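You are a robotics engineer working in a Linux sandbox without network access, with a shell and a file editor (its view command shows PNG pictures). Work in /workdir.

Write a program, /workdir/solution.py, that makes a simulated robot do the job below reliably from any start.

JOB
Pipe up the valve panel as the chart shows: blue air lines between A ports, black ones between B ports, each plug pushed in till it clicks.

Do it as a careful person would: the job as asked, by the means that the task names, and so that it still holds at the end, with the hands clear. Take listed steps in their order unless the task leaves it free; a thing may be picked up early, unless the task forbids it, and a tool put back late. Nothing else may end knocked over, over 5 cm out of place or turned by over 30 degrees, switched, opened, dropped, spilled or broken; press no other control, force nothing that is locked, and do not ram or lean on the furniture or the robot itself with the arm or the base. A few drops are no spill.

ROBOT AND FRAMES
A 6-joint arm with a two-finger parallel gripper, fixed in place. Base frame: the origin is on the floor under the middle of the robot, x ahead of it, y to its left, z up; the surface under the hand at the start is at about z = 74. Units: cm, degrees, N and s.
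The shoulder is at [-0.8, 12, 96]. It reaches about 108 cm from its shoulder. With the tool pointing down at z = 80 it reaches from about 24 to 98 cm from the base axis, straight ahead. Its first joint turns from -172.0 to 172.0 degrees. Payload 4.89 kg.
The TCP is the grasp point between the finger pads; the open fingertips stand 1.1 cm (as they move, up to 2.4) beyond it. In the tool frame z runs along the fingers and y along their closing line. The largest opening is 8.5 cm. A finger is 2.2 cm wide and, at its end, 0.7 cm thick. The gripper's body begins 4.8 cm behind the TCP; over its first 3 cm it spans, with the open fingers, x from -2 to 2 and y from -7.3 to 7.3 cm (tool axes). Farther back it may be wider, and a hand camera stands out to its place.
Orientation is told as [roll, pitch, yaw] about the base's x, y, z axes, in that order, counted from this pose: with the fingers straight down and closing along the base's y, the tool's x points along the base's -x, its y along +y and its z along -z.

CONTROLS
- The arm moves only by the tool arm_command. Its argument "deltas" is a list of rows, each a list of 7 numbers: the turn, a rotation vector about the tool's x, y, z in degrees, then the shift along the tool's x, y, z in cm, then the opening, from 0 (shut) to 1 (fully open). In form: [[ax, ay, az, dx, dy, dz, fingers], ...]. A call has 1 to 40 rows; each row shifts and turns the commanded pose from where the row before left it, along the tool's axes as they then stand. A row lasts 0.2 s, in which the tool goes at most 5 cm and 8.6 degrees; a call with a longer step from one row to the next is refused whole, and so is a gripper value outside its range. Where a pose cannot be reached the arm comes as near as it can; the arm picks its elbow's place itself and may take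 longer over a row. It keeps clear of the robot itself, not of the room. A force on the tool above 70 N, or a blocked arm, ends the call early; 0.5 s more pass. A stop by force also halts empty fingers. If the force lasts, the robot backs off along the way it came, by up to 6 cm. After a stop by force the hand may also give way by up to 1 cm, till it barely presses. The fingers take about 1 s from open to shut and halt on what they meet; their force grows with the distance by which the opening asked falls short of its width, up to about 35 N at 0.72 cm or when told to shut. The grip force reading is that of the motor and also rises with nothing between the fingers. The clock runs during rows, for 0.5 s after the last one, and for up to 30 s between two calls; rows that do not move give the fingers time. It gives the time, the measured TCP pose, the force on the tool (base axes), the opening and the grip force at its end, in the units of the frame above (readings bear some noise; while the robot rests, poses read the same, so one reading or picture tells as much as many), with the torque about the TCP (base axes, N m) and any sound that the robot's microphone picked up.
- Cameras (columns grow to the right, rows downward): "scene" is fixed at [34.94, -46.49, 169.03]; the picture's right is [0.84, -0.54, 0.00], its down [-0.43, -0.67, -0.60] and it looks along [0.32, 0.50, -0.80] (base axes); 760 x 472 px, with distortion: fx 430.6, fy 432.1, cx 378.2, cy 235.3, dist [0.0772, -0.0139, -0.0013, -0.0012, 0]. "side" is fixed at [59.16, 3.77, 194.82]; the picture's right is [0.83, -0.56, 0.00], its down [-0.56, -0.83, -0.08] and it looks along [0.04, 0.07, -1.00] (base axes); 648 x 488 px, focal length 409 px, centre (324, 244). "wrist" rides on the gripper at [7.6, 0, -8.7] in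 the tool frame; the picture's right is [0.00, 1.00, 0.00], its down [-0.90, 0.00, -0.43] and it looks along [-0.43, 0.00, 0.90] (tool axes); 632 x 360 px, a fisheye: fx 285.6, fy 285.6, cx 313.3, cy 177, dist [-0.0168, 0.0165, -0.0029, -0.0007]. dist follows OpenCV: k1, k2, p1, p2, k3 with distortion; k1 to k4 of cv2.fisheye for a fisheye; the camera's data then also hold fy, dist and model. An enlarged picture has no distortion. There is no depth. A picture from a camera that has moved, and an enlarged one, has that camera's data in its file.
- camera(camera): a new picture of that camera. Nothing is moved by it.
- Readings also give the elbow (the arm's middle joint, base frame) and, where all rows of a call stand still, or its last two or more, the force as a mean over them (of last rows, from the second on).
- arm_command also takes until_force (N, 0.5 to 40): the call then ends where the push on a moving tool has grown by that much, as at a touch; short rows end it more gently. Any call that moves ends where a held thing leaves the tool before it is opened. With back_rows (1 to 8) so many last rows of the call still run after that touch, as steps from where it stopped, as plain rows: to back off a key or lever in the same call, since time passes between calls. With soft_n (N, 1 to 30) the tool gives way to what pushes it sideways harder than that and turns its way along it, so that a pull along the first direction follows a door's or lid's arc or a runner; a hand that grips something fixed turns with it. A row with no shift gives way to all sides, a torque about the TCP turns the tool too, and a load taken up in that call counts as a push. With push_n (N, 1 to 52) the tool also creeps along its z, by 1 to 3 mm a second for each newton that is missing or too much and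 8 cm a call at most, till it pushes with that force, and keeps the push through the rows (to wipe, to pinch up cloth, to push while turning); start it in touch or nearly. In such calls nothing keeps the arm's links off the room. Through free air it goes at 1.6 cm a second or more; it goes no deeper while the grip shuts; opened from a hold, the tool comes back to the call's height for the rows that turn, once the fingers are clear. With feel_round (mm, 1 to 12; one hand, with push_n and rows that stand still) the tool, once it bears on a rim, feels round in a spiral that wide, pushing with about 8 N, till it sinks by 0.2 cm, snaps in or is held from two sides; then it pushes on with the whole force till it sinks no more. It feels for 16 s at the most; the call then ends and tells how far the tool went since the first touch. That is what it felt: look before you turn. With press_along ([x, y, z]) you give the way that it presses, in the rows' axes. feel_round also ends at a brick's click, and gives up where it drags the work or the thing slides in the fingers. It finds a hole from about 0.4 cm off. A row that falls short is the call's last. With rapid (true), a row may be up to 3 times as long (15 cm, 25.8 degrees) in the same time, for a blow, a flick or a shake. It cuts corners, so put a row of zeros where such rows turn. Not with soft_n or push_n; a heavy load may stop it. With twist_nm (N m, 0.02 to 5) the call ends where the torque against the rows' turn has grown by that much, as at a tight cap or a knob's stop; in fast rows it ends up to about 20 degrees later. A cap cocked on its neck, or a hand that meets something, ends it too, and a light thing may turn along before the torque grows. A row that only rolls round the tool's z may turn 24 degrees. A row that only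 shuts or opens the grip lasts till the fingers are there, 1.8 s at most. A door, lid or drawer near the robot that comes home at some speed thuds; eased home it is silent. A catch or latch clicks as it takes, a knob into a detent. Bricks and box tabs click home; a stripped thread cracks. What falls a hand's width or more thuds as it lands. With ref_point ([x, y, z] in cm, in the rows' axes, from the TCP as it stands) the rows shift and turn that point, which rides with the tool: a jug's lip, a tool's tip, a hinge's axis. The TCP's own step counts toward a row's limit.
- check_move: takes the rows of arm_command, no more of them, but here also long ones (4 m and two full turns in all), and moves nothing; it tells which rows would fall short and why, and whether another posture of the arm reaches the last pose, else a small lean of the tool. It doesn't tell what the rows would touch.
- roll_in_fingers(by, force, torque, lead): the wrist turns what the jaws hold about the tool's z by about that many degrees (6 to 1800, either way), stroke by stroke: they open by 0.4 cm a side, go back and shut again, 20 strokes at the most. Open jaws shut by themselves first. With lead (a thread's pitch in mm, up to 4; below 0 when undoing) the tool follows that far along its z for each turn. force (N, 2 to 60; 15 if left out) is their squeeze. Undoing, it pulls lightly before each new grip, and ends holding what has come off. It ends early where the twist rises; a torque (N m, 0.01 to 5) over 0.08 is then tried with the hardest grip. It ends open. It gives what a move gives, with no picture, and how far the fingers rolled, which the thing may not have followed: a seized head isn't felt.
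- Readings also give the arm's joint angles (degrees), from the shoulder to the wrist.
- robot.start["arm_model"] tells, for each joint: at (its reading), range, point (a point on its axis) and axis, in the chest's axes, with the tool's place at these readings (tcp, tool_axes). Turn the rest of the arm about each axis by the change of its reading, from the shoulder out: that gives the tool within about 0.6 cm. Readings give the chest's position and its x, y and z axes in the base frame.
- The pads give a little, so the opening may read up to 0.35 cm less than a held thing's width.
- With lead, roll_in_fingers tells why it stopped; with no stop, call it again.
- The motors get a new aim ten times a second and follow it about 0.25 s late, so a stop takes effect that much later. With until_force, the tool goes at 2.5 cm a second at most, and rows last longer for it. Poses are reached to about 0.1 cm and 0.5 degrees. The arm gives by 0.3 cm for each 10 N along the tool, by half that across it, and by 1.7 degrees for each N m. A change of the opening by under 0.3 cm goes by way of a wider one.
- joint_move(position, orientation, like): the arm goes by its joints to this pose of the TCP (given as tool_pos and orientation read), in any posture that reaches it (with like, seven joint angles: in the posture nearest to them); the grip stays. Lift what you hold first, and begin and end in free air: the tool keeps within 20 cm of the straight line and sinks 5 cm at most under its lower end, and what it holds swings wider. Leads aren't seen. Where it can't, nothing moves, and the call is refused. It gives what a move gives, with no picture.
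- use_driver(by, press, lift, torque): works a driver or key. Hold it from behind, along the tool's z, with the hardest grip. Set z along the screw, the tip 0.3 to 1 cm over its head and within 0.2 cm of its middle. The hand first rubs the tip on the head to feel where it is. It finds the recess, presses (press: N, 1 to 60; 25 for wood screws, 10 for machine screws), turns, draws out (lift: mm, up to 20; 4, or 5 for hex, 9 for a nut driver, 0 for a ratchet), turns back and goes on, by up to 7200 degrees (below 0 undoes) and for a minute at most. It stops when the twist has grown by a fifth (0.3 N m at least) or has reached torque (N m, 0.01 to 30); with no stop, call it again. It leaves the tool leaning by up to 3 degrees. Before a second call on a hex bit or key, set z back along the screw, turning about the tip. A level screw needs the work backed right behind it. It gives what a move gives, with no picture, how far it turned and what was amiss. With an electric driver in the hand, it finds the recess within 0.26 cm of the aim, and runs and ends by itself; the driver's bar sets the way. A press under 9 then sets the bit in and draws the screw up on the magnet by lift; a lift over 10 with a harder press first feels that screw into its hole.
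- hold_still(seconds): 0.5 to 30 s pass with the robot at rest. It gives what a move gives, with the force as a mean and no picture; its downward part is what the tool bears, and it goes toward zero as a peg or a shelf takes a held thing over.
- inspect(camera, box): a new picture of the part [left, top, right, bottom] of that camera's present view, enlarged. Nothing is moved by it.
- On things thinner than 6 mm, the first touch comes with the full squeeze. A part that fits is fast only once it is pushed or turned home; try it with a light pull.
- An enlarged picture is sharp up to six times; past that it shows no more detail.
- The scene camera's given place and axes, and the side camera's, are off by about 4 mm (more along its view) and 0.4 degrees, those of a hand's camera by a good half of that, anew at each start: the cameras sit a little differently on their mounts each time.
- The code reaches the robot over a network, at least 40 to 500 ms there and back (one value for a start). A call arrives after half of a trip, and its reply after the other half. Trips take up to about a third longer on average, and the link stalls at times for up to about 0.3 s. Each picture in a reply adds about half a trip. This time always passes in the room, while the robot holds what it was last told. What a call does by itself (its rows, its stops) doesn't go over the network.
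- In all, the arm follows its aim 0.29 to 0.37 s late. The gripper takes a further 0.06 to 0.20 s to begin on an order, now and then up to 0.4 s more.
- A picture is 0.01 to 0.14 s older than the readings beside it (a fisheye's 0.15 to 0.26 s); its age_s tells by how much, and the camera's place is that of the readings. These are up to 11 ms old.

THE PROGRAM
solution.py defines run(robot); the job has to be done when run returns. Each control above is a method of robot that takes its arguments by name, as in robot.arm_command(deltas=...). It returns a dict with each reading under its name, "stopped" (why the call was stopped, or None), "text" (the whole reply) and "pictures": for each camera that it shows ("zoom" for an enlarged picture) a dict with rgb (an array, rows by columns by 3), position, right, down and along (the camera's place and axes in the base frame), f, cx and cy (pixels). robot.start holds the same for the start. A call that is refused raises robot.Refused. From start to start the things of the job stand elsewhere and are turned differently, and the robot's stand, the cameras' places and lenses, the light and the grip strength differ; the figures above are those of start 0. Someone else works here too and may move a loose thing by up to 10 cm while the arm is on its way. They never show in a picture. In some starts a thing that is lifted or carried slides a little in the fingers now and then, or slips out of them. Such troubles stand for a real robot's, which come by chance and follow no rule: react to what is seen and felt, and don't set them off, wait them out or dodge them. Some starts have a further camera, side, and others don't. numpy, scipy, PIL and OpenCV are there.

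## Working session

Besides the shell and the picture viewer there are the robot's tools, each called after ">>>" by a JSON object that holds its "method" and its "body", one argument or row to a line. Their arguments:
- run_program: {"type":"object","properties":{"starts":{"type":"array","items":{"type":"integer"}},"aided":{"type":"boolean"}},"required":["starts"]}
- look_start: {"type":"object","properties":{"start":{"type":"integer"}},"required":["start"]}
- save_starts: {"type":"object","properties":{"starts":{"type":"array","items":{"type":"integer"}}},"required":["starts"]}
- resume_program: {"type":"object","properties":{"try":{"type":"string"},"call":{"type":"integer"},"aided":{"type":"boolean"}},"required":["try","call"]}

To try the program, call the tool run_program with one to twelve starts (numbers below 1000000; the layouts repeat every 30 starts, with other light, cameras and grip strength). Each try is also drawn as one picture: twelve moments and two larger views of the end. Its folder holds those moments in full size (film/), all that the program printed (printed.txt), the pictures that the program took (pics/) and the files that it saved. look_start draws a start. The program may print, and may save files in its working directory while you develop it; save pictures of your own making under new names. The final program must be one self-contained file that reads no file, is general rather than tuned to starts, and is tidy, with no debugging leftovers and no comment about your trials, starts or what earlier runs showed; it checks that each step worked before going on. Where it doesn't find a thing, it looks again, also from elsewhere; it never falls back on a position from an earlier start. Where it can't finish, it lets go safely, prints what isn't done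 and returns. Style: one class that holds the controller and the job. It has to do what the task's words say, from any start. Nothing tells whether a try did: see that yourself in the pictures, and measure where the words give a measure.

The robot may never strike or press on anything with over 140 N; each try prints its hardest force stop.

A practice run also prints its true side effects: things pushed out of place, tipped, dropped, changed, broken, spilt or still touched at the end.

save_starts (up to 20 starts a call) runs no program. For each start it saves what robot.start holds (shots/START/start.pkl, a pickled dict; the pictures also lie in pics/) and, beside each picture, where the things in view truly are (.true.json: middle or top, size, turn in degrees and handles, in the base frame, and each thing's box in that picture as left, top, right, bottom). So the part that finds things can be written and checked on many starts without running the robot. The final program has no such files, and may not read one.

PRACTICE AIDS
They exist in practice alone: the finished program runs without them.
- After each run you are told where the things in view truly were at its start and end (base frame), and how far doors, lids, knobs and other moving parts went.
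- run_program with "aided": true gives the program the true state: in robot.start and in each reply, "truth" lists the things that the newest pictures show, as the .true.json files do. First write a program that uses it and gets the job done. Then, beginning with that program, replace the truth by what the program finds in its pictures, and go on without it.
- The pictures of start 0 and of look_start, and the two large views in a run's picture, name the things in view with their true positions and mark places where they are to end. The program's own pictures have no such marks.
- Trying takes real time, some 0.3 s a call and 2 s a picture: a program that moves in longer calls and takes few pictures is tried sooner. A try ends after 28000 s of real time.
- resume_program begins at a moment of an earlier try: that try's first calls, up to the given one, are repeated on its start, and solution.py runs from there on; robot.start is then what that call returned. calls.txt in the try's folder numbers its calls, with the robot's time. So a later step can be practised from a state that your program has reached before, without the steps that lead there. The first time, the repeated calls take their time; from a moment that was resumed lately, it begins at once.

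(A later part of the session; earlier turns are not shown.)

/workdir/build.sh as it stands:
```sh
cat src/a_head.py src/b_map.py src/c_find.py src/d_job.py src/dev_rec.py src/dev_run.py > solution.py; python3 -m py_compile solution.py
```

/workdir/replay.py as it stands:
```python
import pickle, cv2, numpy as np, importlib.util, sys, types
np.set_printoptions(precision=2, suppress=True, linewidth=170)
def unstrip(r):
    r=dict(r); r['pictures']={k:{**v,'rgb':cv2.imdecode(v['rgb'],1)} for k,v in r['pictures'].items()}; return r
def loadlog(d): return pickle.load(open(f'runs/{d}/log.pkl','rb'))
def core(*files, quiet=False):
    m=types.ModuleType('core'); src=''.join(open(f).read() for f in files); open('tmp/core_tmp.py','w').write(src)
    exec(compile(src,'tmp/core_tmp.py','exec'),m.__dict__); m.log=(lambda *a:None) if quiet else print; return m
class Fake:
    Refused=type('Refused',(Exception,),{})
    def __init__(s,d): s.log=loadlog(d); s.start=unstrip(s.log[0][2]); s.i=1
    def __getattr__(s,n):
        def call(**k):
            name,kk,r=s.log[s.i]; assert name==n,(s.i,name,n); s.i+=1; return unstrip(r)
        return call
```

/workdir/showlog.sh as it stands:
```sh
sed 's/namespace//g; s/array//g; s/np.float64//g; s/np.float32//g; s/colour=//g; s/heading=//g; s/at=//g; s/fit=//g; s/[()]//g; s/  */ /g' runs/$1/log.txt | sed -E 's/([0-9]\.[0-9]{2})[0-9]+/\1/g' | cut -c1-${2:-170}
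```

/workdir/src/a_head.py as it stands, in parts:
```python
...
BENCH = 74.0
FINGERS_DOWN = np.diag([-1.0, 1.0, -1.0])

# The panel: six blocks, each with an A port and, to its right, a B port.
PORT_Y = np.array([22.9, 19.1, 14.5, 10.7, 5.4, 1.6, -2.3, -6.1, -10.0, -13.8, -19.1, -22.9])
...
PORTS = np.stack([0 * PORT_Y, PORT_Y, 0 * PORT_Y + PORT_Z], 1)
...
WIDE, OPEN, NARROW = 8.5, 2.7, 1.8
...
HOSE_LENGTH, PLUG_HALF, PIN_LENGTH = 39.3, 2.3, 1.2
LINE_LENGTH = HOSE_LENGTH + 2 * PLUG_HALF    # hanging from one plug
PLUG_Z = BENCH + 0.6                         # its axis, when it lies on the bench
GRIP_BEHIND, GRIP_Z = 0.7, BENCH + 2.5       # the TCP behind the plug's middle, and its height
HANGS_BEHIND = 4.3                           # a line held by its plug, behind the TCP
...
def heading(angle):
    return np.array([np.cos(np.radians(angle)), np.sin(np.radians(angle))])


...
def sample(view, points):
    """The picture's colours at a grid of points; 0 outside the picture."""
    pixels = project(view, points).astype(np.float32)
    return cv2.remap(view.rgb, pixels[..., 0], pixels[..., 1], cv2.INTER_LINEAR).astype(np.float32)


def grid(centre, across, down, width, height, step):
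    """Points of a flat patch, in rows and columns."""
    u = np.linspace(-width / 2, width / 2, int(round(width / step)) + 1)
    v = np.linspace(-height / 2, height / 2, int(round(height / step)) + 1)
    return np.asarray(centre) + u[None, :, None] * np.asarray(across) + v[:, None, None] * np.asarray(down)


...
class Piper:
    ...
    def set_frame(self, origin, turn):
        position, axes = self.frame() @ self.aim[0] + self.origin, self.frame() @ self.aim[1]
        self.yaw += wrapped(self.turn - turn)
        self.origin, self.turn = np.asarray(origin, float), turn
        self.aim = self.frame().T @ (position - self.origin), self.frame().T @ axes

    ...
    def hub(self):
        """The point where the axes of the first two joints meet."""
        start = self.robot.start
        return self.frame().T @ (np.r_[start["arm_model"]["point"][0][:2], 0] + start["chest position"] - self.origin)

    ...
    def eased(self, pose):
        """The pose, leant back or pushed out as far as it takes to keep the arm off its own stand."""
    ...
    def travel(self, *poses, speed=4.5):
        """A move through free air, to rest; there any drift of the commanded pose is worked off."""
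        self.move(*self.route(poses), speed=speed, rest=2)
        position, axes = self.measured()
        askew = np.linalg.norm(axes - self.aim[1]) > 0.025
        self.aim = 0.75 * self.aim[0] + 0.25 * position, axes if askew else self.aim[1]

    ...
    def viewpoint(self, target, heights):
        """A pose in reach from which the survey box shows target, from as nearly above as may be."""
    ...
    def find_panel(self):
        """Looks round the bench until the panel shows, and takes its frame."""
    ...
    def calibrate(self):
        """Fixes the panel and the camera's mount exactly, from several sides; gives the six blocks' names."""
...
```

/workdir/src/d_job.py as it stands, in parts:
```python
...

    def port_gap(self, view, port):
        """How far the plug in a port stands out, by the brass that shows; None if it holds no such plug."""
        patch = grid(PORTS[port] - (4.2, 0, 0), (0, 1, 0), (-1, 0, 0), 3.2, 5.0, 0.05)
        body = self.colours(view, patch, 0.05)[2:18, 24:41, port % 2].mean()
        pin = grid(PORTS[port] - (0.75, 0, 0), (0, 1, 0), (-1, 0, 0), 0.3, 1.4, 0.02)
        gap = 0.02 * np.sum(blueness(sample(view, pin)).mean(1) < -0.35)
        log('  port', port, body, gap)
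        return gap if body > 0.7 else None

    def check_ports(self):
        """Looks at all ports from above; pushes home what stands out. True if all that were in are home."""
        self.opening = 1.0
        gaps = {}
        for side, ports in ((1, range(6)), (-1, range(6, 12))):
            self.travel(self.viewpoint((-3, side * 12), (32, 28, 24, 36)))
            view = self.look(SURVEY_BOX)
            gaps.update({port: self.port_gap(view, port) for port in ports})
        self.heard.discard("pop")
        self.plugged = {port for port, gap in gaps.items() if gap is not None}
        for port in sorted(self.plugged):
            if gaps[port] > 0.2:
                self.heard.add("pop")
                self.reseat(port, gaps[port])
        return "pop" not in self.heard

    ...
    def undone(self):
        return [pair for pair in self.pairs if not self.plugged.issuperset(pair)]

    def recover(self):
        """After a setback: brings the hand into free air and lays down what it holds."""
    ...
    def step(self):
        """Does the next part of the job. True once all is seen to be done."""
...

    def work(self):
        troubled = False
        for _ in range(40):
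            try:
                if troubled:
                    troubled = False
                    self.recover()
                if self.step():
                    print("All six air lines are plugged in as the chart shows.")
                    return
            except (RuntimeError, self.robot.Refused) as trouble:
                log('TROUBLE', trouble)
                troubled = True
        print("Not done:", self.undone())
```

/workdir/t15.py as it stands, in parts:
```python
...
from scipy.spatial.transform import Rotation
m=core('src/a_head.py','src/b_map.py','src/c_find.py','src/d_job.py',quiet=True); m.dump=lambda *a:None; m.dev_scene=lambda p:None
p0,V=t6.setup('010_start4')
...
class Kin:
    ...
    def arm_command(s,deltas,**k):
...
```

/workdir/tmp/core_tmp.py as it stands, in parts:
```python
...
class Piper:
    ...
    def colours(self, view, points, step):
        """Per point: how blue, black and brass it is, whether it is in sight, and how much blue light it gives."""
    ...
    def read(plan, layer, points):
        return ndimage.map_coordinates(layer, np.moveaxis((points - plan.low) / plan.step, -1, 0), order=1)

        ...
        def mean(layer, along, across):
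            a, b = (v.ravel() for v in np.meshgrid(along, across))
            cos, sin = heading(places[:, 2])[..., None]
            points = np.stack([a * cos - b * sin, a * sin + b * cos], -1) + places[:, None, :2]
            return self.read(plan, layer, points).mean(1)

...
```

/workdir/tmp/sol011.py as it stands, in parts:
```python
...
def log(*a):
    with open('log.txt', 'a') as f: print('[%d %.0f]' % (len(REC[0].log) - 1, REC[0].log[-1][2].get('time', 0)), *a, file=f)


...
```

```bash
cd /workdir; python3 - <<'EOF'
s=open('src/d_job.py').read()
old=s[s.index('    def port_gap'):s.index('    def check_ports')]
new='''    def port_gap(self, view, port):
        """How far the plug in a port stands out, by where its bright collar begins; None if it holds no such plug."""
        patch = grid(PORTS[port] - (4.2, 0, 0), (0, 1, 0), (-1, 0, 0), 3.2, 5.0, 0.05)
        body = self.colours(view, patch, 0.05)[2:18, 24:41, port % 2].mean()
        strip = grid(PORTS[port] + (-3.3, 0, 0.5), (0, 1, 0), (-1, 0, 0), 0.5, 2.2, 0.02)
        rise = ndimage.gaussian_filter1d(np.log(sample(view, strip)[..., 0] + 10).mean(1), 3, order=1)
        gap = -strip[np.argmax(rise), 0, 0] - COLLAR_OUT
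        log('  port', port, body, gap)
        return gap if body > 0.45 else None

'''
s=s.replace(old,new)
s=s.replace('''            self.travel(self.viewpoint((-3, side * 12), (32, 28, 24, 36)))
''','''            self.travel(self.eased([-14, side * 12, BENCH + 22.5, 0, 5]))
''') if False else s
s=s.replace("if gaps[port] > 0.2:","if gaps[port] > 0.25:")
open('src/d_job.py','w').write(s)
s=open('src/a_head.py').read()
s=s.replace("LINE_LENGTH = HOSE_LENGTH + 2 * PLUG_HALF    # hanging from one plug\n","LINE_LENGTH = HOSE_LENGTH + 2 * PLUG_HALF    # hanging from one plug\nCOLLAR_OUT = 2.62                            # from a port to the collar of a plug that is home\n")
open('src/a_head.py','w').write(s)
EOF
cat > t17.py <<'EOF'
from t15 import *
for dist,turn,y in itertools.product((51,56,62),(-45,0,45),(-15,0)):
    k=Kin(p0.robot.start); p=m.Piper(k); k.piper=p; p.mount=p0.mount
    p.set_frame([*(np.array([6,0])+dist*m.heading(turn)-y*m.heading(turn+90)),0],turn); p.fixtures=np.concatenate([m.PANEL,m.CHART+(0,4,0)])
    print(dist,turn,y,p.hub(),[p.viewpoint((-3,s*12),(32,28,24,36)) for s in (1,-1)])
EOF
python3 t17.py; python3 t15.py | tail -50
```

```text
1 [-56.37   0.12  96.08] 0.07877718634656604
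4 [-51.51   0.    96.06] 0.08392504750388453
7 [-53.13   0.67  96.13] 44.93516089622298
11 [-53.17   0.78  96.1 ] 45.00161525141023
16 [-58.28  -4.23  96.02] 44.98525543639827
22 [-51.42   0.2   96.12] 0.03876611059758386
26 [-51.43 -14.85  96.06] 0.0035676408730660053
21 [-58.3   -0.71  96.08] -45.004920145001144
51 -45 -15 [-51.   -15.    95.99] [array([ -2.24,  11.94, 100.3 ,   0.  ,   6.54]), array([ -2.24, -12.06, 100.3 ,   0.  ,   6.54])]
51 -45 0 [-51.    -0.    95.99] [array([ -2.24,  11.94, 100.3 ,   0.  ,   6.54]), array([ -2.24, -12.06, 100.3 ,   0.  ,   6.54])]
51 0 -15 [-51.   -15.    95.99] [array([ -2.24,  11.94, 100.3 ,   0.  ,   6.54]), array([ -2.24, -12.06, 100.3 ,   0.  ,   6.54])]
51 0 0 [-51.     0.    95.99] [array([ -2.24,  11.94, 100.3 ,   0.  ,   6.54]), array([ -2.24, -12.06, 100.3 ,   0.  ,   6.54])]
51 45 -15 [-51.   -15.    95.99] [array([ -2.24,  11.94, 100.3 ,   0.  ,   6.54]), array([ -2.24, -12.06, 100.3 ,   0.  ,   6.54])]
51 45 0 [-51.     0.    95.99] [array([ -2.24,  11.94, 100.3 ,   0.  ,   6.54]), array([ -2.24, -12.06, 100.3 ,   0.  ,   6.54])]
56 -45 -15 [-56.   -15.    95.99] [array([ -2.24,  11.94, 100.3 ,   0.  ,   6.54]), array([ -2.24, -12.06, 100.3 ,   0.  ,   6.54])]
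56 -45 0 [-56.    -0.    95.99] [array([ -2.24,  11.94, 100.3 ,   0.  ,   6.54]), array([ -2.24, -12.06, 100.3 ,   0.  ,   6.54])]
56 0 -15 [-56.   -15.    95.99] [array([ -2.24,  11.94, 100.3 ,   0.  ,   6.54]), array([ -2.24, -12.06, 100.3 ,   0.  ,   6.54])]
56 0 0 [-56.     0.    95.99] [array([ -2.24,  11.94, 100.3 ,   0.  ,   6.54]), array([ -2.24, -12.06, 100.3 ,   0.  ,   6.54])]
56 45 -15 [-56.   -15.    95.99] [array([ -2.24,  11.94, 100.3 ,   0.  ,   6.54]), array([ -2.24, -12.06, 100.3 ,   0.  ,   6.54])]
56 45 0 [-56.     0.    95.99] [array([ -2.24,  11.94, 100.3 ,   0.  ,   6.54]), array([ -2.24, -12.06, 100.3 ,   0.  ,   6.54])]
62 -45 -15 [-62.   -15.    95.99] [array([ -2.24,  11.94, 100.3 ,   0.  ,   6.54]), array([ -2.24, -12.06, 100.3 ,   0.  ,   6.54])]
62 -45 0 [-62.    -0.    95.99] [array([ -2.24,  11.94, 100.3 ,   0.  ,   6.54]), array([ -2.24, -12.06, 100.3 ,   0.  ,   6.54])]
62 0 -15 [-62.   -15.    95.99] [array([ -2.24,  11.94, 100.3 ,   0.  ,   6.54]), array([ -2.24, -12.06, 100.3 ,   0.  ,   6.54])]
62 0 0 [-62.     0.    95.99] [array([ -2.24,  11.94, 100.3 ,   0.  ,   6.54]), array([ -2.24, -12.06, 100.3 ,   0.  ,   6.54])]
62 45 -15 [-62.   -15.    95.99] [array([ -2.24,  11.94, 100.3 ,   0.  ,   6.54]), array([ -2.24, -12.06, 100.3 ,   0.  ,   6.54])]
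62 45 0 [-62.     0.    95.99] [array([ -2.24,  11.94, 100.3 ,   0.  ,   6.54]), array([ -2.24, -12.06, 100.3 ,   0.  ,   6.54])]
1 [-56.37   0.12  96.08] 0.07877718634656604
4 [-51.51   0.    96.06] 0.08392504750388453
7 [-53.13   0.67  96.13] 44.93516089622298
11 [-53.17   0.78  96.1 ] 45.00161525141023
16 [-58.28  -4.23  96.02] 44.98525543639827
22 [-51.42   0.2   96.12] 0.03876611059758386
26 [-51.43 -14.85  96.06] 0.0035676408730660053
21 [-58.3   -0.71  96.08] -45.004920145001144
== 51.5 -45
(15, 40, 76.5, 20, 0) [3, 20, 38, 31] [-13.7   -4.95  93.95   0.     0.  ] 0 []
(19, -24, 76.5, 0, 0) [3, 22, 36, 31] [-13.7   -8.05  93.95   0.     0.  ] 4 [(np.float64(-0.3), array([ 19., -24.,  80.,  -0.,  -0.]))]
(5, 45, 76.5, -30, 0) [3, 20, 38, 31] [-10.7    9.95  93.95   0.     0.  ] 0 []
(0, -33, 76.5, -30, 0) [3, 20, 38, 31] [-16.7   -7.95  93.95   0.     0.  ] 0 []
(-18, 30, 76.5, 90, 0) [3, 20, 16, 31] [-16.7   11.05  93.95   0.     0.  ] 0 []
== 51.5 0
(15, 40, 76.5, 20, 0) [3, 20, 38, 31] [-13.7   -4.95  93.95   0.     0.  ] 0 []
(19, -24, 76.5, 0, 0) [3, 22, 36, 31] [-13.7   -8.05  93.95   0.     0.  ] 4 [(np.float64(-0.3), array([ 19., -24.,  80.,  -0.,  -0.]))]
(5, 45, 76.5, -30, 0) [3, 20, 38, 31] [-10.7    9.95  93.95   0.     0.  ] 0 []
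(0, -33, 76.5, -30, 0) [3, 20, 38, 31] [-16.7   -7.95  93.95   0.     0.  ] 0 []
(-18, 30, 76.5, 90, 0) [3, 20, 16, 31] [-16.7   11.05  93.95   0.     0.  ] 0 []
== 51.5 45
(15, 40, 76.5, 20, 0) [3, 20, 38, 31] [-13.7   -4.95  93.95   0.     0.  ] 0 []
(19, -24, 76.5, 0, 0) [3, 22, 36, 31] [-13.7   -8.05  93.95   0.     0.  ] 4 [(np.float64(-0.3), array([ 19., -24.,  80.,  -0.,  -0.]))]
(5, 45, 76.5, -30, 0) [3, 20, 38, 31] [-10.7    9.95  93.95   0.     0.  ] 0 []
(0, -33, 76.5, -30, 0) [3, 20, 38, 31] [-16.7   -7.95  93.95   0.     0.  ] 0 []
(-18, 30, 76.5, 90, 0) [3, 20, 16, 31] [-16.7   11.05  93.95   0.     0.  ] 1 [(-10.0, array([-17.,  14.,  96.,  -0.,   2.]))]
== 62 -45
  far (22, 32) [  7.  32. 116.] -3.65382405805331
  far (22, -32) [  7. -32. 116.] -3.65382405805331
(15, 40, 76.5, 20, 0) [3, 20, 38, 31] [-13.7   -4.95  93.95   0.     0.  ] 0 []
(19, -24, 76.5, 0, 0) [3, 22, 38, 31] [-13.7   -8.05  93.95   0.     0.  ] 4 [(np.float64(-0.3), array([ 19., -24.,  80.,  -0.,  -0.]))]
(5, 45, 76.5, -30, 0) [3, 20, 38, 31] [-10.7    9.95  93.95   0.     0.  ] 0 []
(0, -33, 76.5, -30, 0) [3, 20, 37, 31] [-16.7   -7.95  93.95   0.     0.  ] 0 []
(-18, 30, 76.5, 90, 0) [3, 20, 16, 31] [-16.7   11.05  93.95   0.     0.  ] 0 []
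== 62 0
  far (22, 32) [  7.  32. 116.] -3.65382405805331
  far (22, -32) [  7. -32. 116.] -3.65382405805331
(15, 40, 76.5, 20, 0) [3, 20, 38, 31] [-13.7   -4.95  93.95   0.     0.  ] 0 []
(19, -24, 76.5, 0, 0) [3, 22, 38, 31] [-13.7   -8.05  93.95   0.     0.  ] 4 [(np.float64(-0.3), array([ 19., -24.,  80.,  -0.,  -0.]))]
(5, 45, 76.5, -30, 0) [3, 20, 38, 31] [-10.7    9.95  93.95   0.     0.  ] 0 []
(0, -33, 76.5, -30, 0) [3, 20, 37, 31] [-16.7   -7.95  93.95   0.     0.  ] 0 []
(-18, 30, 76.5, 90, 0) [3, 20, 16, 31] [-16.7   11.05  93.95   0.     0.  ] 0 []
== 62 45
  far (22, 32) [  7.  32. 116.] -3.65382405805331
  far (22, -32) [  7. -32. 116.] -3.65382405805331
(15, 40, 76.5, 20, 0) [3, 20, 38, 31] [-13.7   -4.95  93.95   0.     0.  ] 0 []
(19, -24, 76.5, 0, 0) [3, 22, 38, 31] [-13.7   -8.05  93.95   0.     0.  ] 4 [(np.float64(-0.3), array([ 19., -24.,  80.,  -0.,  -0.]))]
(5, 45, 76.5, -30, 0) [3, 20, 38, 31] [-10.7    9.95  93.95   0.     0.  ] 0 []
(0, -33, 76.5, -30, 0) [3, 20, 37, 31] [-16.7   -7.95  93.95   0.     0.  ] 0 []
(-18, 30, 76.5, 90, 0) [3, 20, 16, 31] [-16.7   11.05  93.95   0.     0.  ] 0 []
```

```bash
cd /workdir; python3 - <<'EOF'
s=open('src/d_job.py').read()
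s=s.replace('''            self.travel(self.viewpoint((-3, side * 12), (32, 28, 24, 36)))
''','''            self.travel([-2.2, side * 12, BENCH + 26.3, 0, 6.5])
''')
old=s[s.index('    def work(self):'):]
new='''    def give_up(self):
        """Leaves the hand empty and clear, and tells what isn't done."""
        try:
            self.recover()
        except (RuntimeError, self.robot.Refused):
            self.robot.arm_command(deltas=[[0.0] * 6 + [OPEN / WIDE]])
        if not self.pairs:
            print("Not done: no line is plugged in, since the panel or its chart could not be made out.")
        for first, second in self.undone():
            print(f"Not done: the line between the {'AB'[first % 2]} ports of blocks {first // 2 + 1} and "
                  f"{second // 2 + 1} from the left.")
        if self.pairs and not self.undone():
            print("Not done: a plug could not be confirmed to be home.")

    def work(self):
        """Goes on step by step, over setbacks, till the job is done or the steps have run out."""
        troubled = False
        for _ in range(MOST_STEPS):
            try:
                if troubled:
                    troubled = False
                    self.recover()
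                if self.step():
                    print("All six air lines are plugged in as the chart shows.")
                    return
            except (RuntimeError, self.robot.Refused) as trouble:
                print(f"Setback: {trouble}.")
                log('TROUBLE', trouble)
                troubled = True
        self.give_up()
'''
s=s.replace(old,new)
open('src/d_job.py','w').write(s)
s=open('src/a_head.py').read()
s=s.replace("FINGERS_DOWN = np.diag([-1.0, 1.0, -1.0])\n","FINGERS_DOWN = np.diag([-1.0, 1.0, -1.0])\nMOST_STEPS = 40    # the job takes 14 if nothing goes wrong\n")
open('src/a_head.py','w').write(s)
EOF
sh build.sh
```

```text
(no output)
```

>>> {"method": "run_program", "body": {
  "starts": [41,56,51,37]
}}

```text
start 41: the program ran to its end; ended at 796 s after 334 calls; force stops 0; side effects: none; picture: runs/014_start41/film.png
truly, at the start (base frame, cm): blue air line middle [16.7, 72.8, 74.2]; blue air plug middle [25.1, 85.2, 74.6], turned -40.0 degrees; blue air plug middle [23.6, 77.9, 74.6], turned -40.0 degrees; black air line middle [28.1, 68.8, 74.3]; black air plug middle [41.5, 75.2, 74.6], turned -71.0 degrees; black air plug middle [36.7, 69.8, 74.6], turned -70.0 degrees; blue air line middle [20.9, 64.0, 74.4]; blue air plug middle [29.3, 77.0, 74.6], turned -39.0 degrees; blue air plug middle [26.8, 69.2, 74.8], turned -31.0 degrees; black air line middle [61.4, 8.6, 74.2]; black air plug middle [70.8, 20.2, 74.6], turned -45.0 degrees; black air plug middle [68.8, 13.1, 74.6], turned -45.0 degrees; blue air line middle [68.4, 5.1, 74.3]; blue air plug middle [76.2, 18.0, 74.6], turned -38.0 degrees; blue air plug middle [75.7, 10.2, 74.7], turned -40.0 degrees; black air line middle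 [77.1, 11.5, 74.2]
truly, at the end (base frame, cm): blue air line middle [35.6, 30.4, 75.3]; blue air plug middle [33.2, 46.6, 77.6], turned -45.0 degrees; blue air plug middle [50.5, 29.3, 77.6], turned -45.0 degrees; black air line middle [29.6, 35.0, 75.6]; black air plug middle [30.0, 49.9, 77.6], turned -45.0 degrees; black air plug middle [42.3, 37.5, 77.6], turned -45.0 degrees; blue air line middle [24.7, 40.3, 75.7]; blue air plug middle [39.7, 40.2, 77.6], turned -45.0 degrees; blue air plug middle [27.3, 52.6, 77.6], turned 135.0 degrees; black air line middle [37.5, 28.7, 76.2]; black air plug middle [53.2, 26.6, 77.6], turned 135.0 degrees; black air plug middle [35.9, 44.0, 77.6], turned -45.0 degrees; blue air line middle [44.1, 20.3, 75.5]; blue air plug middle [45.1, 34.8, 77.6], turned -45.0 degrees; blue air plug middle [57.0, 22.9, 77.6], turned -45.0 degrees; black air line middle [45.5, 19.1, 76.5]
All six air lines are plugged in as the chart shows.

start 56: the program ran to its end; ended at 1103 s after 464 calls; force stops 0; side effects: none; picture: runs/014_start56/film.png
truly, at the start (base frame, cm): blue air line middle [55.4, 63.9, 74.4]; blue air plug middle [70.3, 61.6, 74.7], turned -101.0 degrees; blue air plug middle [62.7, 59.1, 74.7], turned -105.0 degrees; black air line middle [65.7, 59.3, 74.2]; black air plug middle [79.4, 53.5, 74.6], turned -118.0 degrees; black air plug middle [72.1, 53.5, 74.6], turned -118.0 degrees; blue air line middle [53.0, 45.7, 74.2]; blue air plug middle [67.9, 47.6, 74.6], turned -88.0 degrees; blue air plug middle [61.5, 43.9, 74.6], turned -88.0 degrees; black air line middle [71.9, -7.8, 76.4]; black air plug middle [83.8, -14.4, 74.7], turned -116.0 degrees; black air plug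 middle [76.3, -14.9, 74.6], turned -113.0 degrees; blue air line middle [51.0, -16.9, 74.2]; blue air plug middle [64.8, -22.8, 74.6], turned -119.0 degrees; blue air plug middle [57.4, -22.8, 74.6], turned -119.0 degrees; black air line middle [58.9, -32.2, 74.2]
truly, at the end (base frame, cm): blue air line middle [45.8, 27.6, 75.7]; blue air plug middle [56.5, 37.9, 77.6], turned -90.0 degrees; blue air plug middle [56.5, 20.4, 77.6], turned -50.0 degrees; black air line middle [45.7, 23.8, 75.7]; black air plug middle [56.5, 34.1, 77.6], turned -90.0 degrees; black air plug middle [56.5, 16.6, 77.6], turned -90.0 degrees; blue air line middle [46.7, 16.0, 75.6]; blue air plug middle [56.5, 29.5, 77.6], turned -90.0 degrees; blue air plug middle [56.5, 5.0, 77.6], turned -90.0 degrees; black air line middle [46.7, 13.4, 77.8]; black air plug middle [56.5, 1.2, 77.6], turned 89.0 degrees; black air plug middle [56.5, 25.7, 77.6], turned -90.0 degrees; blue air line middle [45.8, 4.8, 76.0]; blue air plug middle [56.5, -4.1, 77.6], turned 90.0 degrees; blue air plug middle [56.5, 12.7, 77.6], turned -90.0 degrees; black air line middle [45.5, -0.9, 75.7]
Setback: the chart could not be read.
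All six air lines are plugged in as the chart shows.

start 51: the program ran to its end; ended at 792 s after 325 calls; force stops 0; side effects: none; picture: runs/014_start51/film.png
truly, at the start (base frame, cm): blue air line middle [81.1, 5.1, 74.2]; blue air plug middle [86.8, -8.8, 74.6], turned -163.0 degrees; blue air plug middle [81.6, -3.6, 74.6], turned -163.0 degrees; black air line middle [68.9, -4.4, 74.2]; black air plug middle [78.7, -15.6, 74.6], turned -144.0 degrees; black air plug middle [72.1, -12.4, 74.6], turned -144.0 degrees; blue air line middle [63.3, -14.8, 74.2]; blue air plug middle [76.1, -22.5, 74.6], turned -126.0 degrees; blue air plug middle [68.8, -21.5, 74.6], turned -127.0 degrees; black air line middle [27.4, -61.6, 74.2]; black air plug middle [36.7, -73.3, 74.6], turned -147.0 degrees; black air plug middle [30.3, -69.6, 74.6], turned -146.0 degrees; blue air line middle [25.4, -74.2, 74.5]; blue air plug middle [39.3, -78.2, 74.6], turned -115.0 degrees; blue air plug middle [33.3, -78.8, 74.7], turned -114.0 degrees; black air line middle [25.7, -74.8, 74.3]
truly, at the end (base frame, cm): blue air line middle [41.0, -32.0, 75.4]; blue air plug middle [57.3, -29.7, 77.6], turned -135.0 degrees; blue air plug middle [40.0, -47.0, 77.6], turned -135.0 degrees; black air line middle [45.7, -26.1, 75.5]; black air plug middle [60.5, -26.4, 77.6], turned -135.0 degrees; black air plug middle [48.2, -38.8, 77.6], turned -135.0 degrees; blue air line middle [50.7, -21.2, 75.8]; blue air plug middle [50.9, -36.1, 77.6], turned -135.0 degrees; blue air plug middle [63.2, -23.7, 77.6], turned 45.0 degrees; black air line middle [39.3, -33.9, 76.3]; black air plug middle [37.3, -49.7, 77.6], turned 45.0 degrees; black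 air plug middle [54.6, -32.4, 77.6], turned -135.0 degrees; blue air line middle [31.6, -40.0, 76.2]; blue air plug middle [33.5, -53.4, 77.6], turned 45.0 degrees; blue air plug middle [45.4, -41.5, 77.6], turned -134.0 degrees; black air line middle [29.7, -42.0, 76.4]
All six air lines are plugged in as the chart shows.

start 37: the program ran to its end; ended at 1001 s after 366 calls; force stops 0; side effects: none; picture: runs/014_start37/film.png
truly, at the start (base frame, cm): blue air line middle [13.6, 63.5, 74.3]; blue air plug middle [14.8, 78.4, 74.6], turned -10.0 degrees; blue air plug middle [17.3, 71.3, 74.7], turned -11.0 degrees; black air line middle [20.6, 68.7, 74.2]; black air plug middle [30.0, 80.4, 74.6], turned -44.0 degrees; black air plug middle [28.0, 73.3, 74.6], turned -45.0 degrees; blue air line middle [26.4, 69.3, 74.4]; blue air plug middle [39.5, 76.6, 74.6], turned -73.0 degrees; blue air plug middle [34.3, 71.3, 74.6], turned -73.0 degrees; black air line middle [57.2, 9.0, 74.2]; black air plug middle [69.1, 18.0, 74.6], turned -59.0 degrees; black air plug middle [65.4, 11.6, 74.6], turned -59.0 degrees; blue air line middle [75.1, 23.4, 74.2]; blue air plug middle [80.0, 37.7, 74.6], turned -27.0 degrees; blue air plug middle [80.1, 30.3, 74.6], turned -27.0 degrees; black air line middle [82.3, 6.1, 74.2]
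truly, at the end (base frame, cm): blue air line middle [34.5, 32.0, 75.5]; blue air plug middle [50.6, 29.3, 77.6], turned -45.0 degrees; blue air plug middle [33.2, 46.7, 77.6], turned 135.0 degrees; black air line middle [27.3, 37.7, 75.8]; black air plug middle [42.3, 37.5, 77.6], turned -46.0 degrees; black air plug middle [30.0, 49.9, 77.6], turned 135.0 degrees; blue air line middle [24.8, 40.9, 76.2]; blue air plug middle [39.7, 40.2, 77.6], turned -45.0 degrees; blue air plug middle [27.3, 52.6, 77.6], turned -26.0 degrees; black air line middle [37.5, 28.6, 76.1]; black air plug middle [53.2, 26.6, 77.6], turned 135.0 degrees; black air plug middle [35.9, 43.9, 77.6], turned -45.0 degrees; blue air line middle [43.1, 21.1, 76.3]; blue air plug middle [57.0, 22.9, 77.6], turned 135.0 degrees; blue air plug middle [45.1, 34.7, 77.6], turned -45.0 degrees; black air line middle [45.4, 19.5, 76.5]
All six air lines are plugged in as the chart shows.
```

```bash
cd /workdir; sh showlog.sh 014_start56 150 | head -120
```

```text
[3 0] match 0 -15 12.0 [57.03, 14.8 ], 0.04
[15 0] calib 31 0.00 [57.4 14.94 -0.03] 0.04 [-0.01 0.07 0.23 0.25 -0.17 0.05]
[17 0] chart [2 0 3 5 4 1] [0.99 0.99 0.19 0.13 0.98 0.99] [0.89 0.06 0.92 0.13 0.89 0.05] 2.20
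[19 0] chart [2 0 3 5 4 1] [0.99 0.99 0.19 0.12 0.98 0.99] [0.89 0.05 0.91 0.12 0.89 0.05] 2.17
[21 0] chart [2 0 3 5 4 1] [0.99 0.99 0.19 0.13 0.99 0.99] [0.89 0.05 0.92 0.13 0.91 0.05] 2.34
[21 0] TROUBLE the chart could not be read
[25 0] match 0 -15 12.0 [57.36, 14.82], -0.29
[37 0] calib 31 0.00 [57.43 14.95 0.07] 0.12 [-0.08 0.21 0.2 0.15 -0.34 0.09]
[39 0] chart [2 0 3 5 4 1] [0.99 0.99 0.98 0.99 0.97 0.99] [0.91 0.04 0.94 0.3 0.92 0.3 ] 2.17
[45 0] trace 0 [ 3.1 44.75 164. ] 5.47
[45 0] trace 0 [ 1.81 28.85 181. ] 6.07
[45 0] trace 1 [ 12.68 39.6 151. ] 11.57
[45 0] options [3.6, 0, [ 5.31, 44.11], 1.6, 0, [12.98, 46.58], 8.5, 0, 'hose', 1.2, 0, [10.55, 32.6 ], 8.5, 0, 'hose', 7.0, 1, [14.69, 38.49], 13.9, 
[45 0] line 2, 8 8 [-6.67, 1, 8, [-18., 16.], 4.24, -1, 2, [-16. , -13.5]]
[47 0] pick 0, [10.45, 32.59], 2.0, 1.0 0.0, 0.0 [ 9.75 32.57 76.5 2. 0. ]
[51 81] shut 1.38 [ 9.76 32.58 76.47] [ 0.26 -0.08 -0.18]
[51 81] top [ 9.75 32.57 137.9 0. -40. ]
[57 121] laid [-18. 16.] [-13.7 16. 115.9 0. 0. ] 1.25
[59 0] hold 1.42 2.56 1.14
[59 0] put down [-8. 6. 76.5 0. 0. ]
[69 0] trace 0 [-20.77 11.71 258. ] 5.10
[69 0] trace 0 [ 3.12 44.75 164. ] 5.90
[69 0] trace 1 [ 12.71 39.59 151. ] 11.41
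[69 0] options [-0.9, 0, [-20.29, 13.96], 0.3, 0, [-7.22, 5.96], 8.0, 0, 'hose', 3.6, 0, [ 5.33, 44.11], 1.6, 0, [13. , 46.58], 8.5, 0, 'hose', 7.0, 1
[69 0] line 2, 8 8 [-5.87, 1, 8, [-12., 16.], 4.24, -1, 2, [-16. , -13.5]]
[71 0] pick 0, [-20.3 , 14.07], 78.0, 1.0 0.0, 0.0 [-20.45 13.39 76.5 78. 0. ]
[76 160] shut 1.37 [-20.47 13.48 76.43] [-0.08 -0.04 0.2 ]
[76 160] top [-20.5 13.32 137.9 0. 0. ]
[82 197] laid [-12. 16.] [ -7.7 16. 115.9 0. 0. ] 1.36
[84 0] hold 1.74 2.64 0.90
[86 203] pre 8 [ -1.71 -10. 79.38 0. 0. ] [ -3.37 -10.02 79.39] 1.36
[87 207] push {'snap', 'None'} [-1.63 -9.94 79.4 ] [-2. 0.3 1.2] True
[88 208] pull [-1.67 -9.94 79.36] [ 6.83 -1.05 -5.01]
[95 0] trace 0 [ -2.07 -10.48 180. ] 7.22
[95 0] mate 8 [0, [-12.9, 14. ], 69.0, 0.98]
[95 0] costs 0.06 0.79
[97 0] pick 0, [-12.93, 14.18], 69.0, 0.99 0.0, 0.0 [-13.18 13.52 76.5 69. 0. ]
[103 235] shut 1.16 [-13.21 13.53 76.56] [-0.14 -0.11 0.15]
[106 0] hold 1.66 2.56 0.89
[107 242] pre 2 [-1.8 14.56 79.54 0. 0. ] [-3.45 14.57 79.52] 1.16
[108 247] push {'snap', 'None'} [-1.64 14.55 79.47] [-1.2 0.2 -0.1] True
[109 248] pull [-1.65 14.56 79.46] [ 6.13 -0.22 -3.99]
[118 0] trace 0 [ 3.09 44.75 164. ] 5.93
[118 0] trace 1 [ 12.67 39.61 151. ] 10.70
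[118 0] options [3.6, 0, [ 5.3 , 44.12], 1.6, 0, [12.96, 46.59], 8.4, 0, 'hose', 7.0, 1, [14.68, 38.49], 13.9, 1, 'hose']
[118 0] line 0, 4 4 [-6.67, 1, 4, [-18. , 31.4], 0.41, -1, 0, [-22. , 2.9]]
[120 0] pick 0, [13.04, 46.54], -10.0, 0.94 0.04, 0.0 [ 12.35 46.66 76.75 -10. 0. ]
[126 279] shut 1.37 [12.36 46.62 76.74] [ 0.04 -0.09 -0.1 ]
[126 279] top [ 9.61 45.08 137.9 0. -60. ]
[132 319] laid [-18. 31.4] [-13.7 31.4 115.9 0. 0. ] 1.23
[134 0] hold 1.2 2.02 0.82
[134 0] put down [-8. 18. 76.5 -0. 0. ]
[144 0] trace 0 [-21.49 26.81 243. ] 19.01
[144 0] trace 1 [ 12.66 39.58 152. ] 5.17
[144 0] options [-0.7, 0, [-20.45, 28.86], 0.3, 0, [-7.52, 17.68], 8.1, 0, 'hose', 1.0, 1, [14.69, 38.5 ], 7.9, 1, 'hose']
[144 0] line 0, 4 4 [-6.02, 1, 4, [-14. , 35.4], 0.48, -1, 0, [-22. , 2.9]]
[146 0] pick 0, [-20.45, 28.86], 62.0, 0.99 0.0, 0.0 [-20.78 28.24 76.5 62. 0. ]
[152 358] shut 1.37 [-20.88 28.2 76.47] [ 0.06 0.11 -0.17]
[152 358] top [-20.9 28.2 137.9 0. 0. ]
[158 396] laid [-14. 35.4] [ -9.7 35.4 115.9 0. 0. ] 1.33
[160 0] hold 1.66 2.54 0.87
[164 404] pre 4 [-1.88 5.46 79.43 0. 0. ] [-3.52 5.43 79.39] 1.33
[165 408] push {'snap', 'None'} [-1.74 5.42 79.3 ] [-0.8 0.5 1.1] True
[166 410] pull [-1.76 5.43 79.28] [ 5.79 -0.01 -1.78]
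[173 0] trace 0 [ -2.08 4.93 180. ] 5.29
[173 0] mate 4 [0, [-16.04, 35.27], 79.0, 0.99]
[173 0] costs 0.04 0.92
[175 0] pick 0, [-16.04, 35.37], 80.0, 1.0 2.12e-07, 0.0 [-16.16 34.68 76.5 80. 0. ]
[181 436] shut 1.41 [-16.21 34.75 76.4 ] [0.05 0.03 0.2 ]
[184 0] hold 1.62 2.42 0.79
[188 448] pre 0 [-1.73 22.95 79.33 0. 0. ] [-3.47 22.95 79.42] 1.41
[189 452] push {'snap', 'None'} [-1.58 22.96 79.41] [-3.5 -1.69 -1.3 ] True
[190 454] pull [-1.59 22.97 79.4 ] [ 5.79 -3.36 -4.16]
[199 0] trace 1 [ 12.64 39.57 152. ] 4.59
[199 0] options [1.0, 1, [14.67, 38.49], 7.9, 1, 'hose']
[199 0] line 1, 5 5 [-6.67, 1, 5, [-18. , 27.6], 2.46, -1, 1, [-12. , -0.9]]
[201 0] pick 1, [14.71, 38.41], -29.0, 0.97 0.0, 0.0 [ 14.1 38.75 76.5 -29. 0. ]
[206 483] shut 1.41 [14.09 38.75 76.55] [ 0.07 -0.06 0.13]
[206 483] top [ 14.02 38.74 137.9 0. -60. ]
[212 524] laid [-18. 27.6] [-13.7 27.6 115.9 0. 0. ] 1.41
[214 0] hold 1.52 2.38 0.85
[216 530] pre 5 [-1.8 1.66 79.5 0. 0. ] [-3.47 1.7 79.52] 1.41
[217 534] push {'snap', 'None'} [-1.54 1.65 79.5 ] [-1.8 0.4 3.2] True
[218 536] pull [-1.57 1.65 79.47] [3.27 2.62 3.73]
[225 0] trace 1 [ -2.08 1.11 180. ] 7.70
[225 0] mate 5 [1, [-17.61, 30.13], 88.0, 0.97]
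[225 0] costs 0.14 0.85
[227 0] pick 1, [-17.59, 30.25], 89.0, 0.97 0.0, 0.0 [-17.6 29.55 76.5 89. 0. ]
[232 562] shut 1.38 [-17.57 29.6 76.46] [ 0.01 -0.18 -0.1 ]
[235 0] hold 1.68 2.5 0.82
[238 572] pre 1 [-1.76 19.15 79.41 0. 0. ] [-3.42 19.12 79.38] 1.2
[239 576] push {'snap', 'None'} [-1.63 19.13 79.32] [-2.59 2.91 -0.4 ] True
[240 578] pull [-1.64 19.13 79.31] [ 4.64 3.87 -1.59]
[249 0] options []
[255 0] trace 0 [ -2.29 -36.54 151. ] 6.36
[255 0] trace 1 [ 13.66 -44.44 186. ] 6.04
[255 0] trace 1 [ 16.66 -28.97 157. ] 40.0
[255 0] trace 1 [ 24.23 -28.56 156. ] 40.0
[255 0] options [0.0, 0, [ -0.28, -37.66], 0.4, 0, [ 7.15, -37.76], 7.9, 0, 'hose', 1.3, 1, [ 15.94, -44.2 ], 1.4, 1, [ 9.84, -48.32], 7.7, 1, 'hose',
[255 0] line 6, 10 6 [3.70, 1, 10, [-20. , 2.9], -6.67, -1, 6, [-18. , -28.3]]
[257 0] pick 0, [ -0.24, -37.75], -30.0, 1.0 0.0, 0.0 [ -0.85 -37.4 76.5 -30. 0. ]
[261 623] shut 1.41 [ -0.82 -37.42 76.49] [ 0.15 0.14 -0.14]
[261 623] top [ -0.85 -37.4 137.9 0. 0. ]
[267 660] laid [-18. -28.3] [-13.7 -28.3 115.9 0. 0. ] 1.41
[269 0] hold 1.66 2.48 0.81
[272 667] pre 6 [-1.76 -2.25 79.45 0. 0. ] [-3.44 -2.27 79.45] 1.41
[273 672] push {'snap', 'None'} [-1.68 -2.25 79.5 ] [-1.6 0.5 -0.9] True
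[274 673] pull [-1.71 -2.27 79.46] [ 6.2 2.84 -4.28]
[281 0] trace 0 [ -2.07 -1.82 180. ] 4.78
[281 0] mate 6 [0, [-19.37, -27.06], -89.0, 0.98]
[281 0] costs 0.07 0.93
[283 0] pick 0, [-19.48, -27.23], -89.0, 1.0 0.0, 0.0 [-19.5 -26.54 76.5 -89. 0. ]
[288 700] shut 1.4 [-19.47 -26.56 76.41] [ 0.06 -0.14 -0.1 ]
[291 0] hold 1.52 2.36 0.83
[295 711] pre 10 [ -1.79 -19.05 79.35 0. 0. ] [ -3.53 -19.05 79.36] 1.4
[296 715] push {'snap', 'None'} [ -1.62 -19.02 79.4 ] [-0.5 -0.4 -0.5] True
[297 717] pull [ -1.67 -19.03 79.36] [ 7.38 1.29 -2.85]
[306 0] trace 1 [ 13.65 -44.44 186. ] 4.99
[306 0] trace 1 [ 16.7 -28.96 156. ] 40.0
[306 0] trace 1 [ 24.22 -28.56 156. ] 40.0
```

View /workdir/runs/014_start56/film.png

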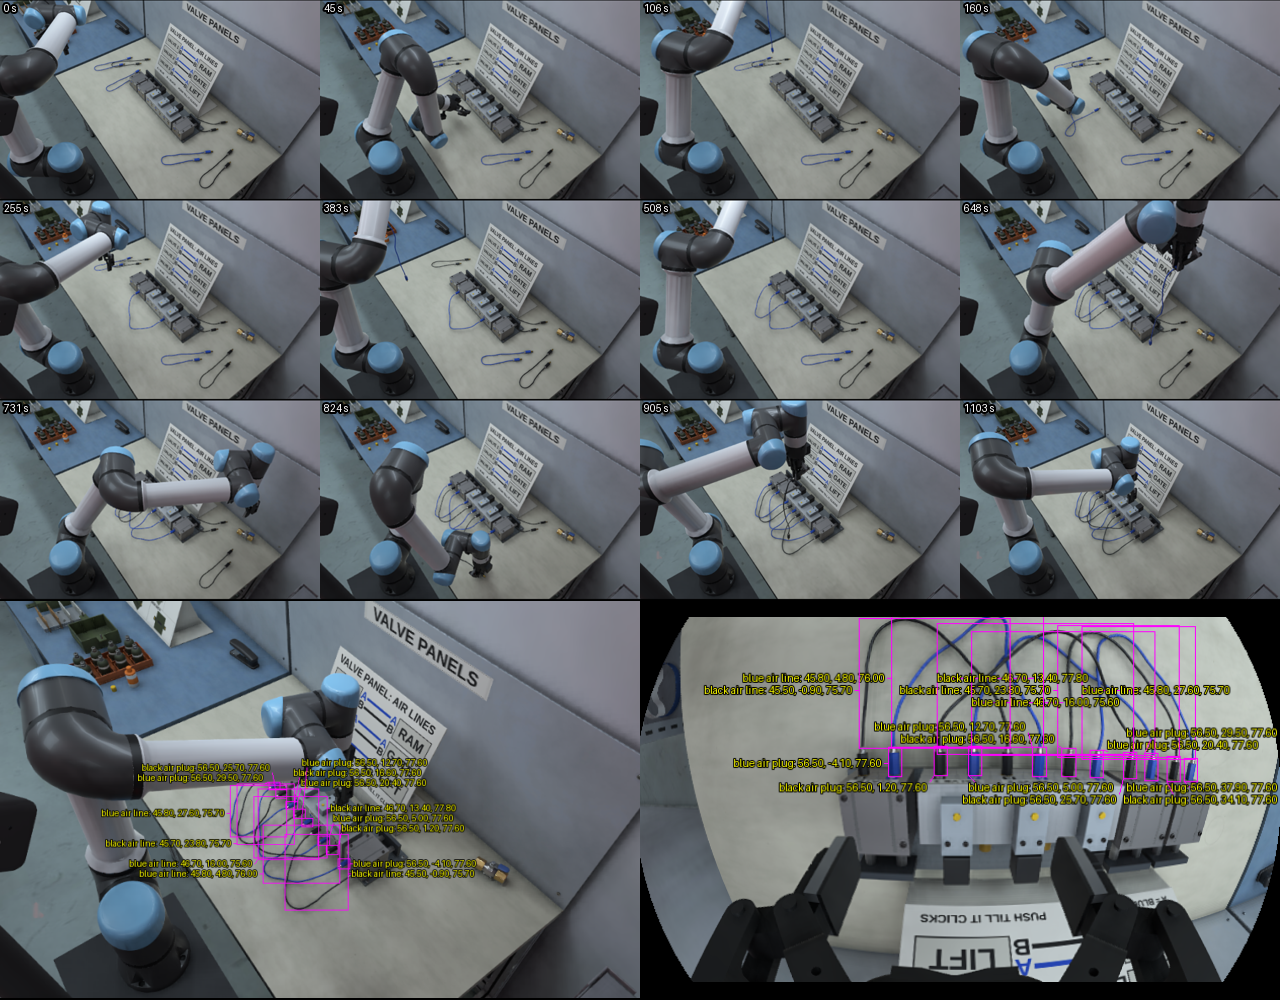

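```bash
cd /workdir; cat > t18.py <<'EOF'
from replay import *
from scipy import ndimage
m=core('src/a_head.py','src/b_map.py','src/c_find.py','src/d_job.py',quiet=True); m.dump=lambda *a:None
rows=[]
orig=m.Piper.word
def word(view,points):
    im=m.sample(view,points).astype(np.uint8)
    if im.shape[1]==281: cur.append(im)
    return orig(view,points)
m.Piper.word=staticmethod(word)
for d in sys.argv[1:]:
    cur=[]
    f=Fake(d); p=m.Piper(f); p.find_panel(); n=p.calibrate()
    rows.append(np.hstack([np.pad(c,((2,2),(2,2),(0,0))) for c in cur]))
cv2.imwrite('tmp/m.png',np.vstack(rows)[...,::-1])
EOF
python3 t18.py 014_start56 014_start41 014_start51 014_start37 013_start1 013_start4 013_start22 013_start11; sh showlog.sh 014_start56 150 | tail -n +120 | grep -v "trace\|pull\|push\|shut\|port"
```

```text
[306 0] options [1.2, 1, [ 15.93, -44.2 ], 1.3, 1, [ 9.82, -48.32], 7.7, 1, 'hose', 3.7, 1, [ 18.8, -29.9], 4.1, 1, [ 26.32, -29.5 ], 10.4, 1, 'hose']
[306 0] line 7, 11 7 [2.69, 1, 11, [-20. , -0.9], -6.67, -1, 7, [-18. , -32.1]]
[308 0] pick 1, [ 15.93, -44.28], 7.0, 0.88 0.00, 0.0 [ 15.23 -44.36 76.5 7. 0. ]
[314 749] top [ 14.95 -44.5 137.9 0. -40. ]
[320 790] laid [-18. -32.1] [-13.7 -32.1 115.9 0. 0. ] 1.39
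[322 0] hold 1.72 2.54 0.82
[323 794] pre 7 [-1.76 -6.05 79.48 0. 0. ] [-3.41 -6.07 79.49] 1.39
[332 0] mate 7 [1, [-18.79, -33.2 ], -79.0, 0.95]
[332 0] costs 0.21 0.65
[334 0] pick 1, [-18.85, -33.33], -79.0, 0.99 0.0, 0.0 [-18.99 -32.65 76.5 -79. 0. ]
[342 0] hold 1.48 2.34 0.85
[345 836] pre 11 [ -1.72 -22.85 79.42 0. 0. ] [ -3.43 -22.81 79.36] 1.39
[356 0] options [3.7, 1, [ 18.81, -29.88], 4.1, 1, [ 26.34, -29.46], 10.7, 1, 'hose']
[356 0] line 3, 9 3 [4.23, 1, 9, [-16. , 12.2], -1.17, -1, 3, [-14. , -17.3]]
[358 0] pick 1, [ 18.87, -29.99], -24.0, 0.96 0.0, 0.0 [ 18.23 -29.7 76.5 -24. 0. ]
[363 872] top [ 18.12 -29.73 137.9 0. -20. ]
[369 912] laid [-14. -17.3] [ -9.7 -17.3 115.9 0. 0. ] 1.23
[371 0] hold 1.56 2.52 0.96
[374 919] pre 3 [-1.7 10.75 79.56 0. 0. ] [-3.39 10.73 79.56] 1.23
[383 0] mate 3 [1, [-16.28, -14.26], -81.0, 0.90]
[383 0] costs 4.28 0.66
[385 0] pick 1, [-16.41, -14.47], -77.0, 0.90 0.20, 0.0 [-16.56 -13.79 76.75 -77. 0. ]
[394 0] hold 1.38 1.90 0.52
[394 0] put down [ -8. -14. 76.5 -0. 0. ]
[402 0] mate 3 [1, [ -7.48, -14.17], -44.0, 0.88]
[402 0] costs 1.94 0.21
[404 0] pick 1, [ -7.63, -14.27], -40.0, 0.98 0.0, 0.0 [ -8.16 -13.82 76.5 -40. 0. ]
[413 0] hold 1.66 2.28 0.62
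[413 0] put down [-12. 26. 76.5 -0. 0. ]
[421 0] mate 3 [1, [-9.29, 27.82], 29.0, 0.67]
[421 0] costs 4.31 0.60
[423 0] pick 1, [-9.45, 27.58], 35.0, 0.87 0.00, 0.0 [-10.02 27.18 76.5 35. 0. ]
[431 0] hold 1.7 3.22 1.52
[433 1040] pre 9 [ -1.7 -13.75 79.5 0. 0. ] [ -3.41 -13.77 79.54] 1.4
[435 1046] feel {'None'} [ -2.17 -13.79 79.77] [-8.53 -0.34 1.49]
[436 1051] put down [ -8. -12. 76.5 -0. 0. ]
[444 0] mate 3 [1, [ -7.57, -12.47], -12.0, 0.83]
[444 0] costs 7.81 0.33
[446 0] pick 1, [ -7.57, -12.56], -10.0, 0.98 0.0, 0.0 [ -8.26 -12.44 76.5 -10. 0. ]
[453 0] hold 1.68 2.52 0.84
[455 1086] pre 9 [ -1.83 -13.75 79.41 0. 0. ] [ -3.58 -13.78 79.41] 1.21
```

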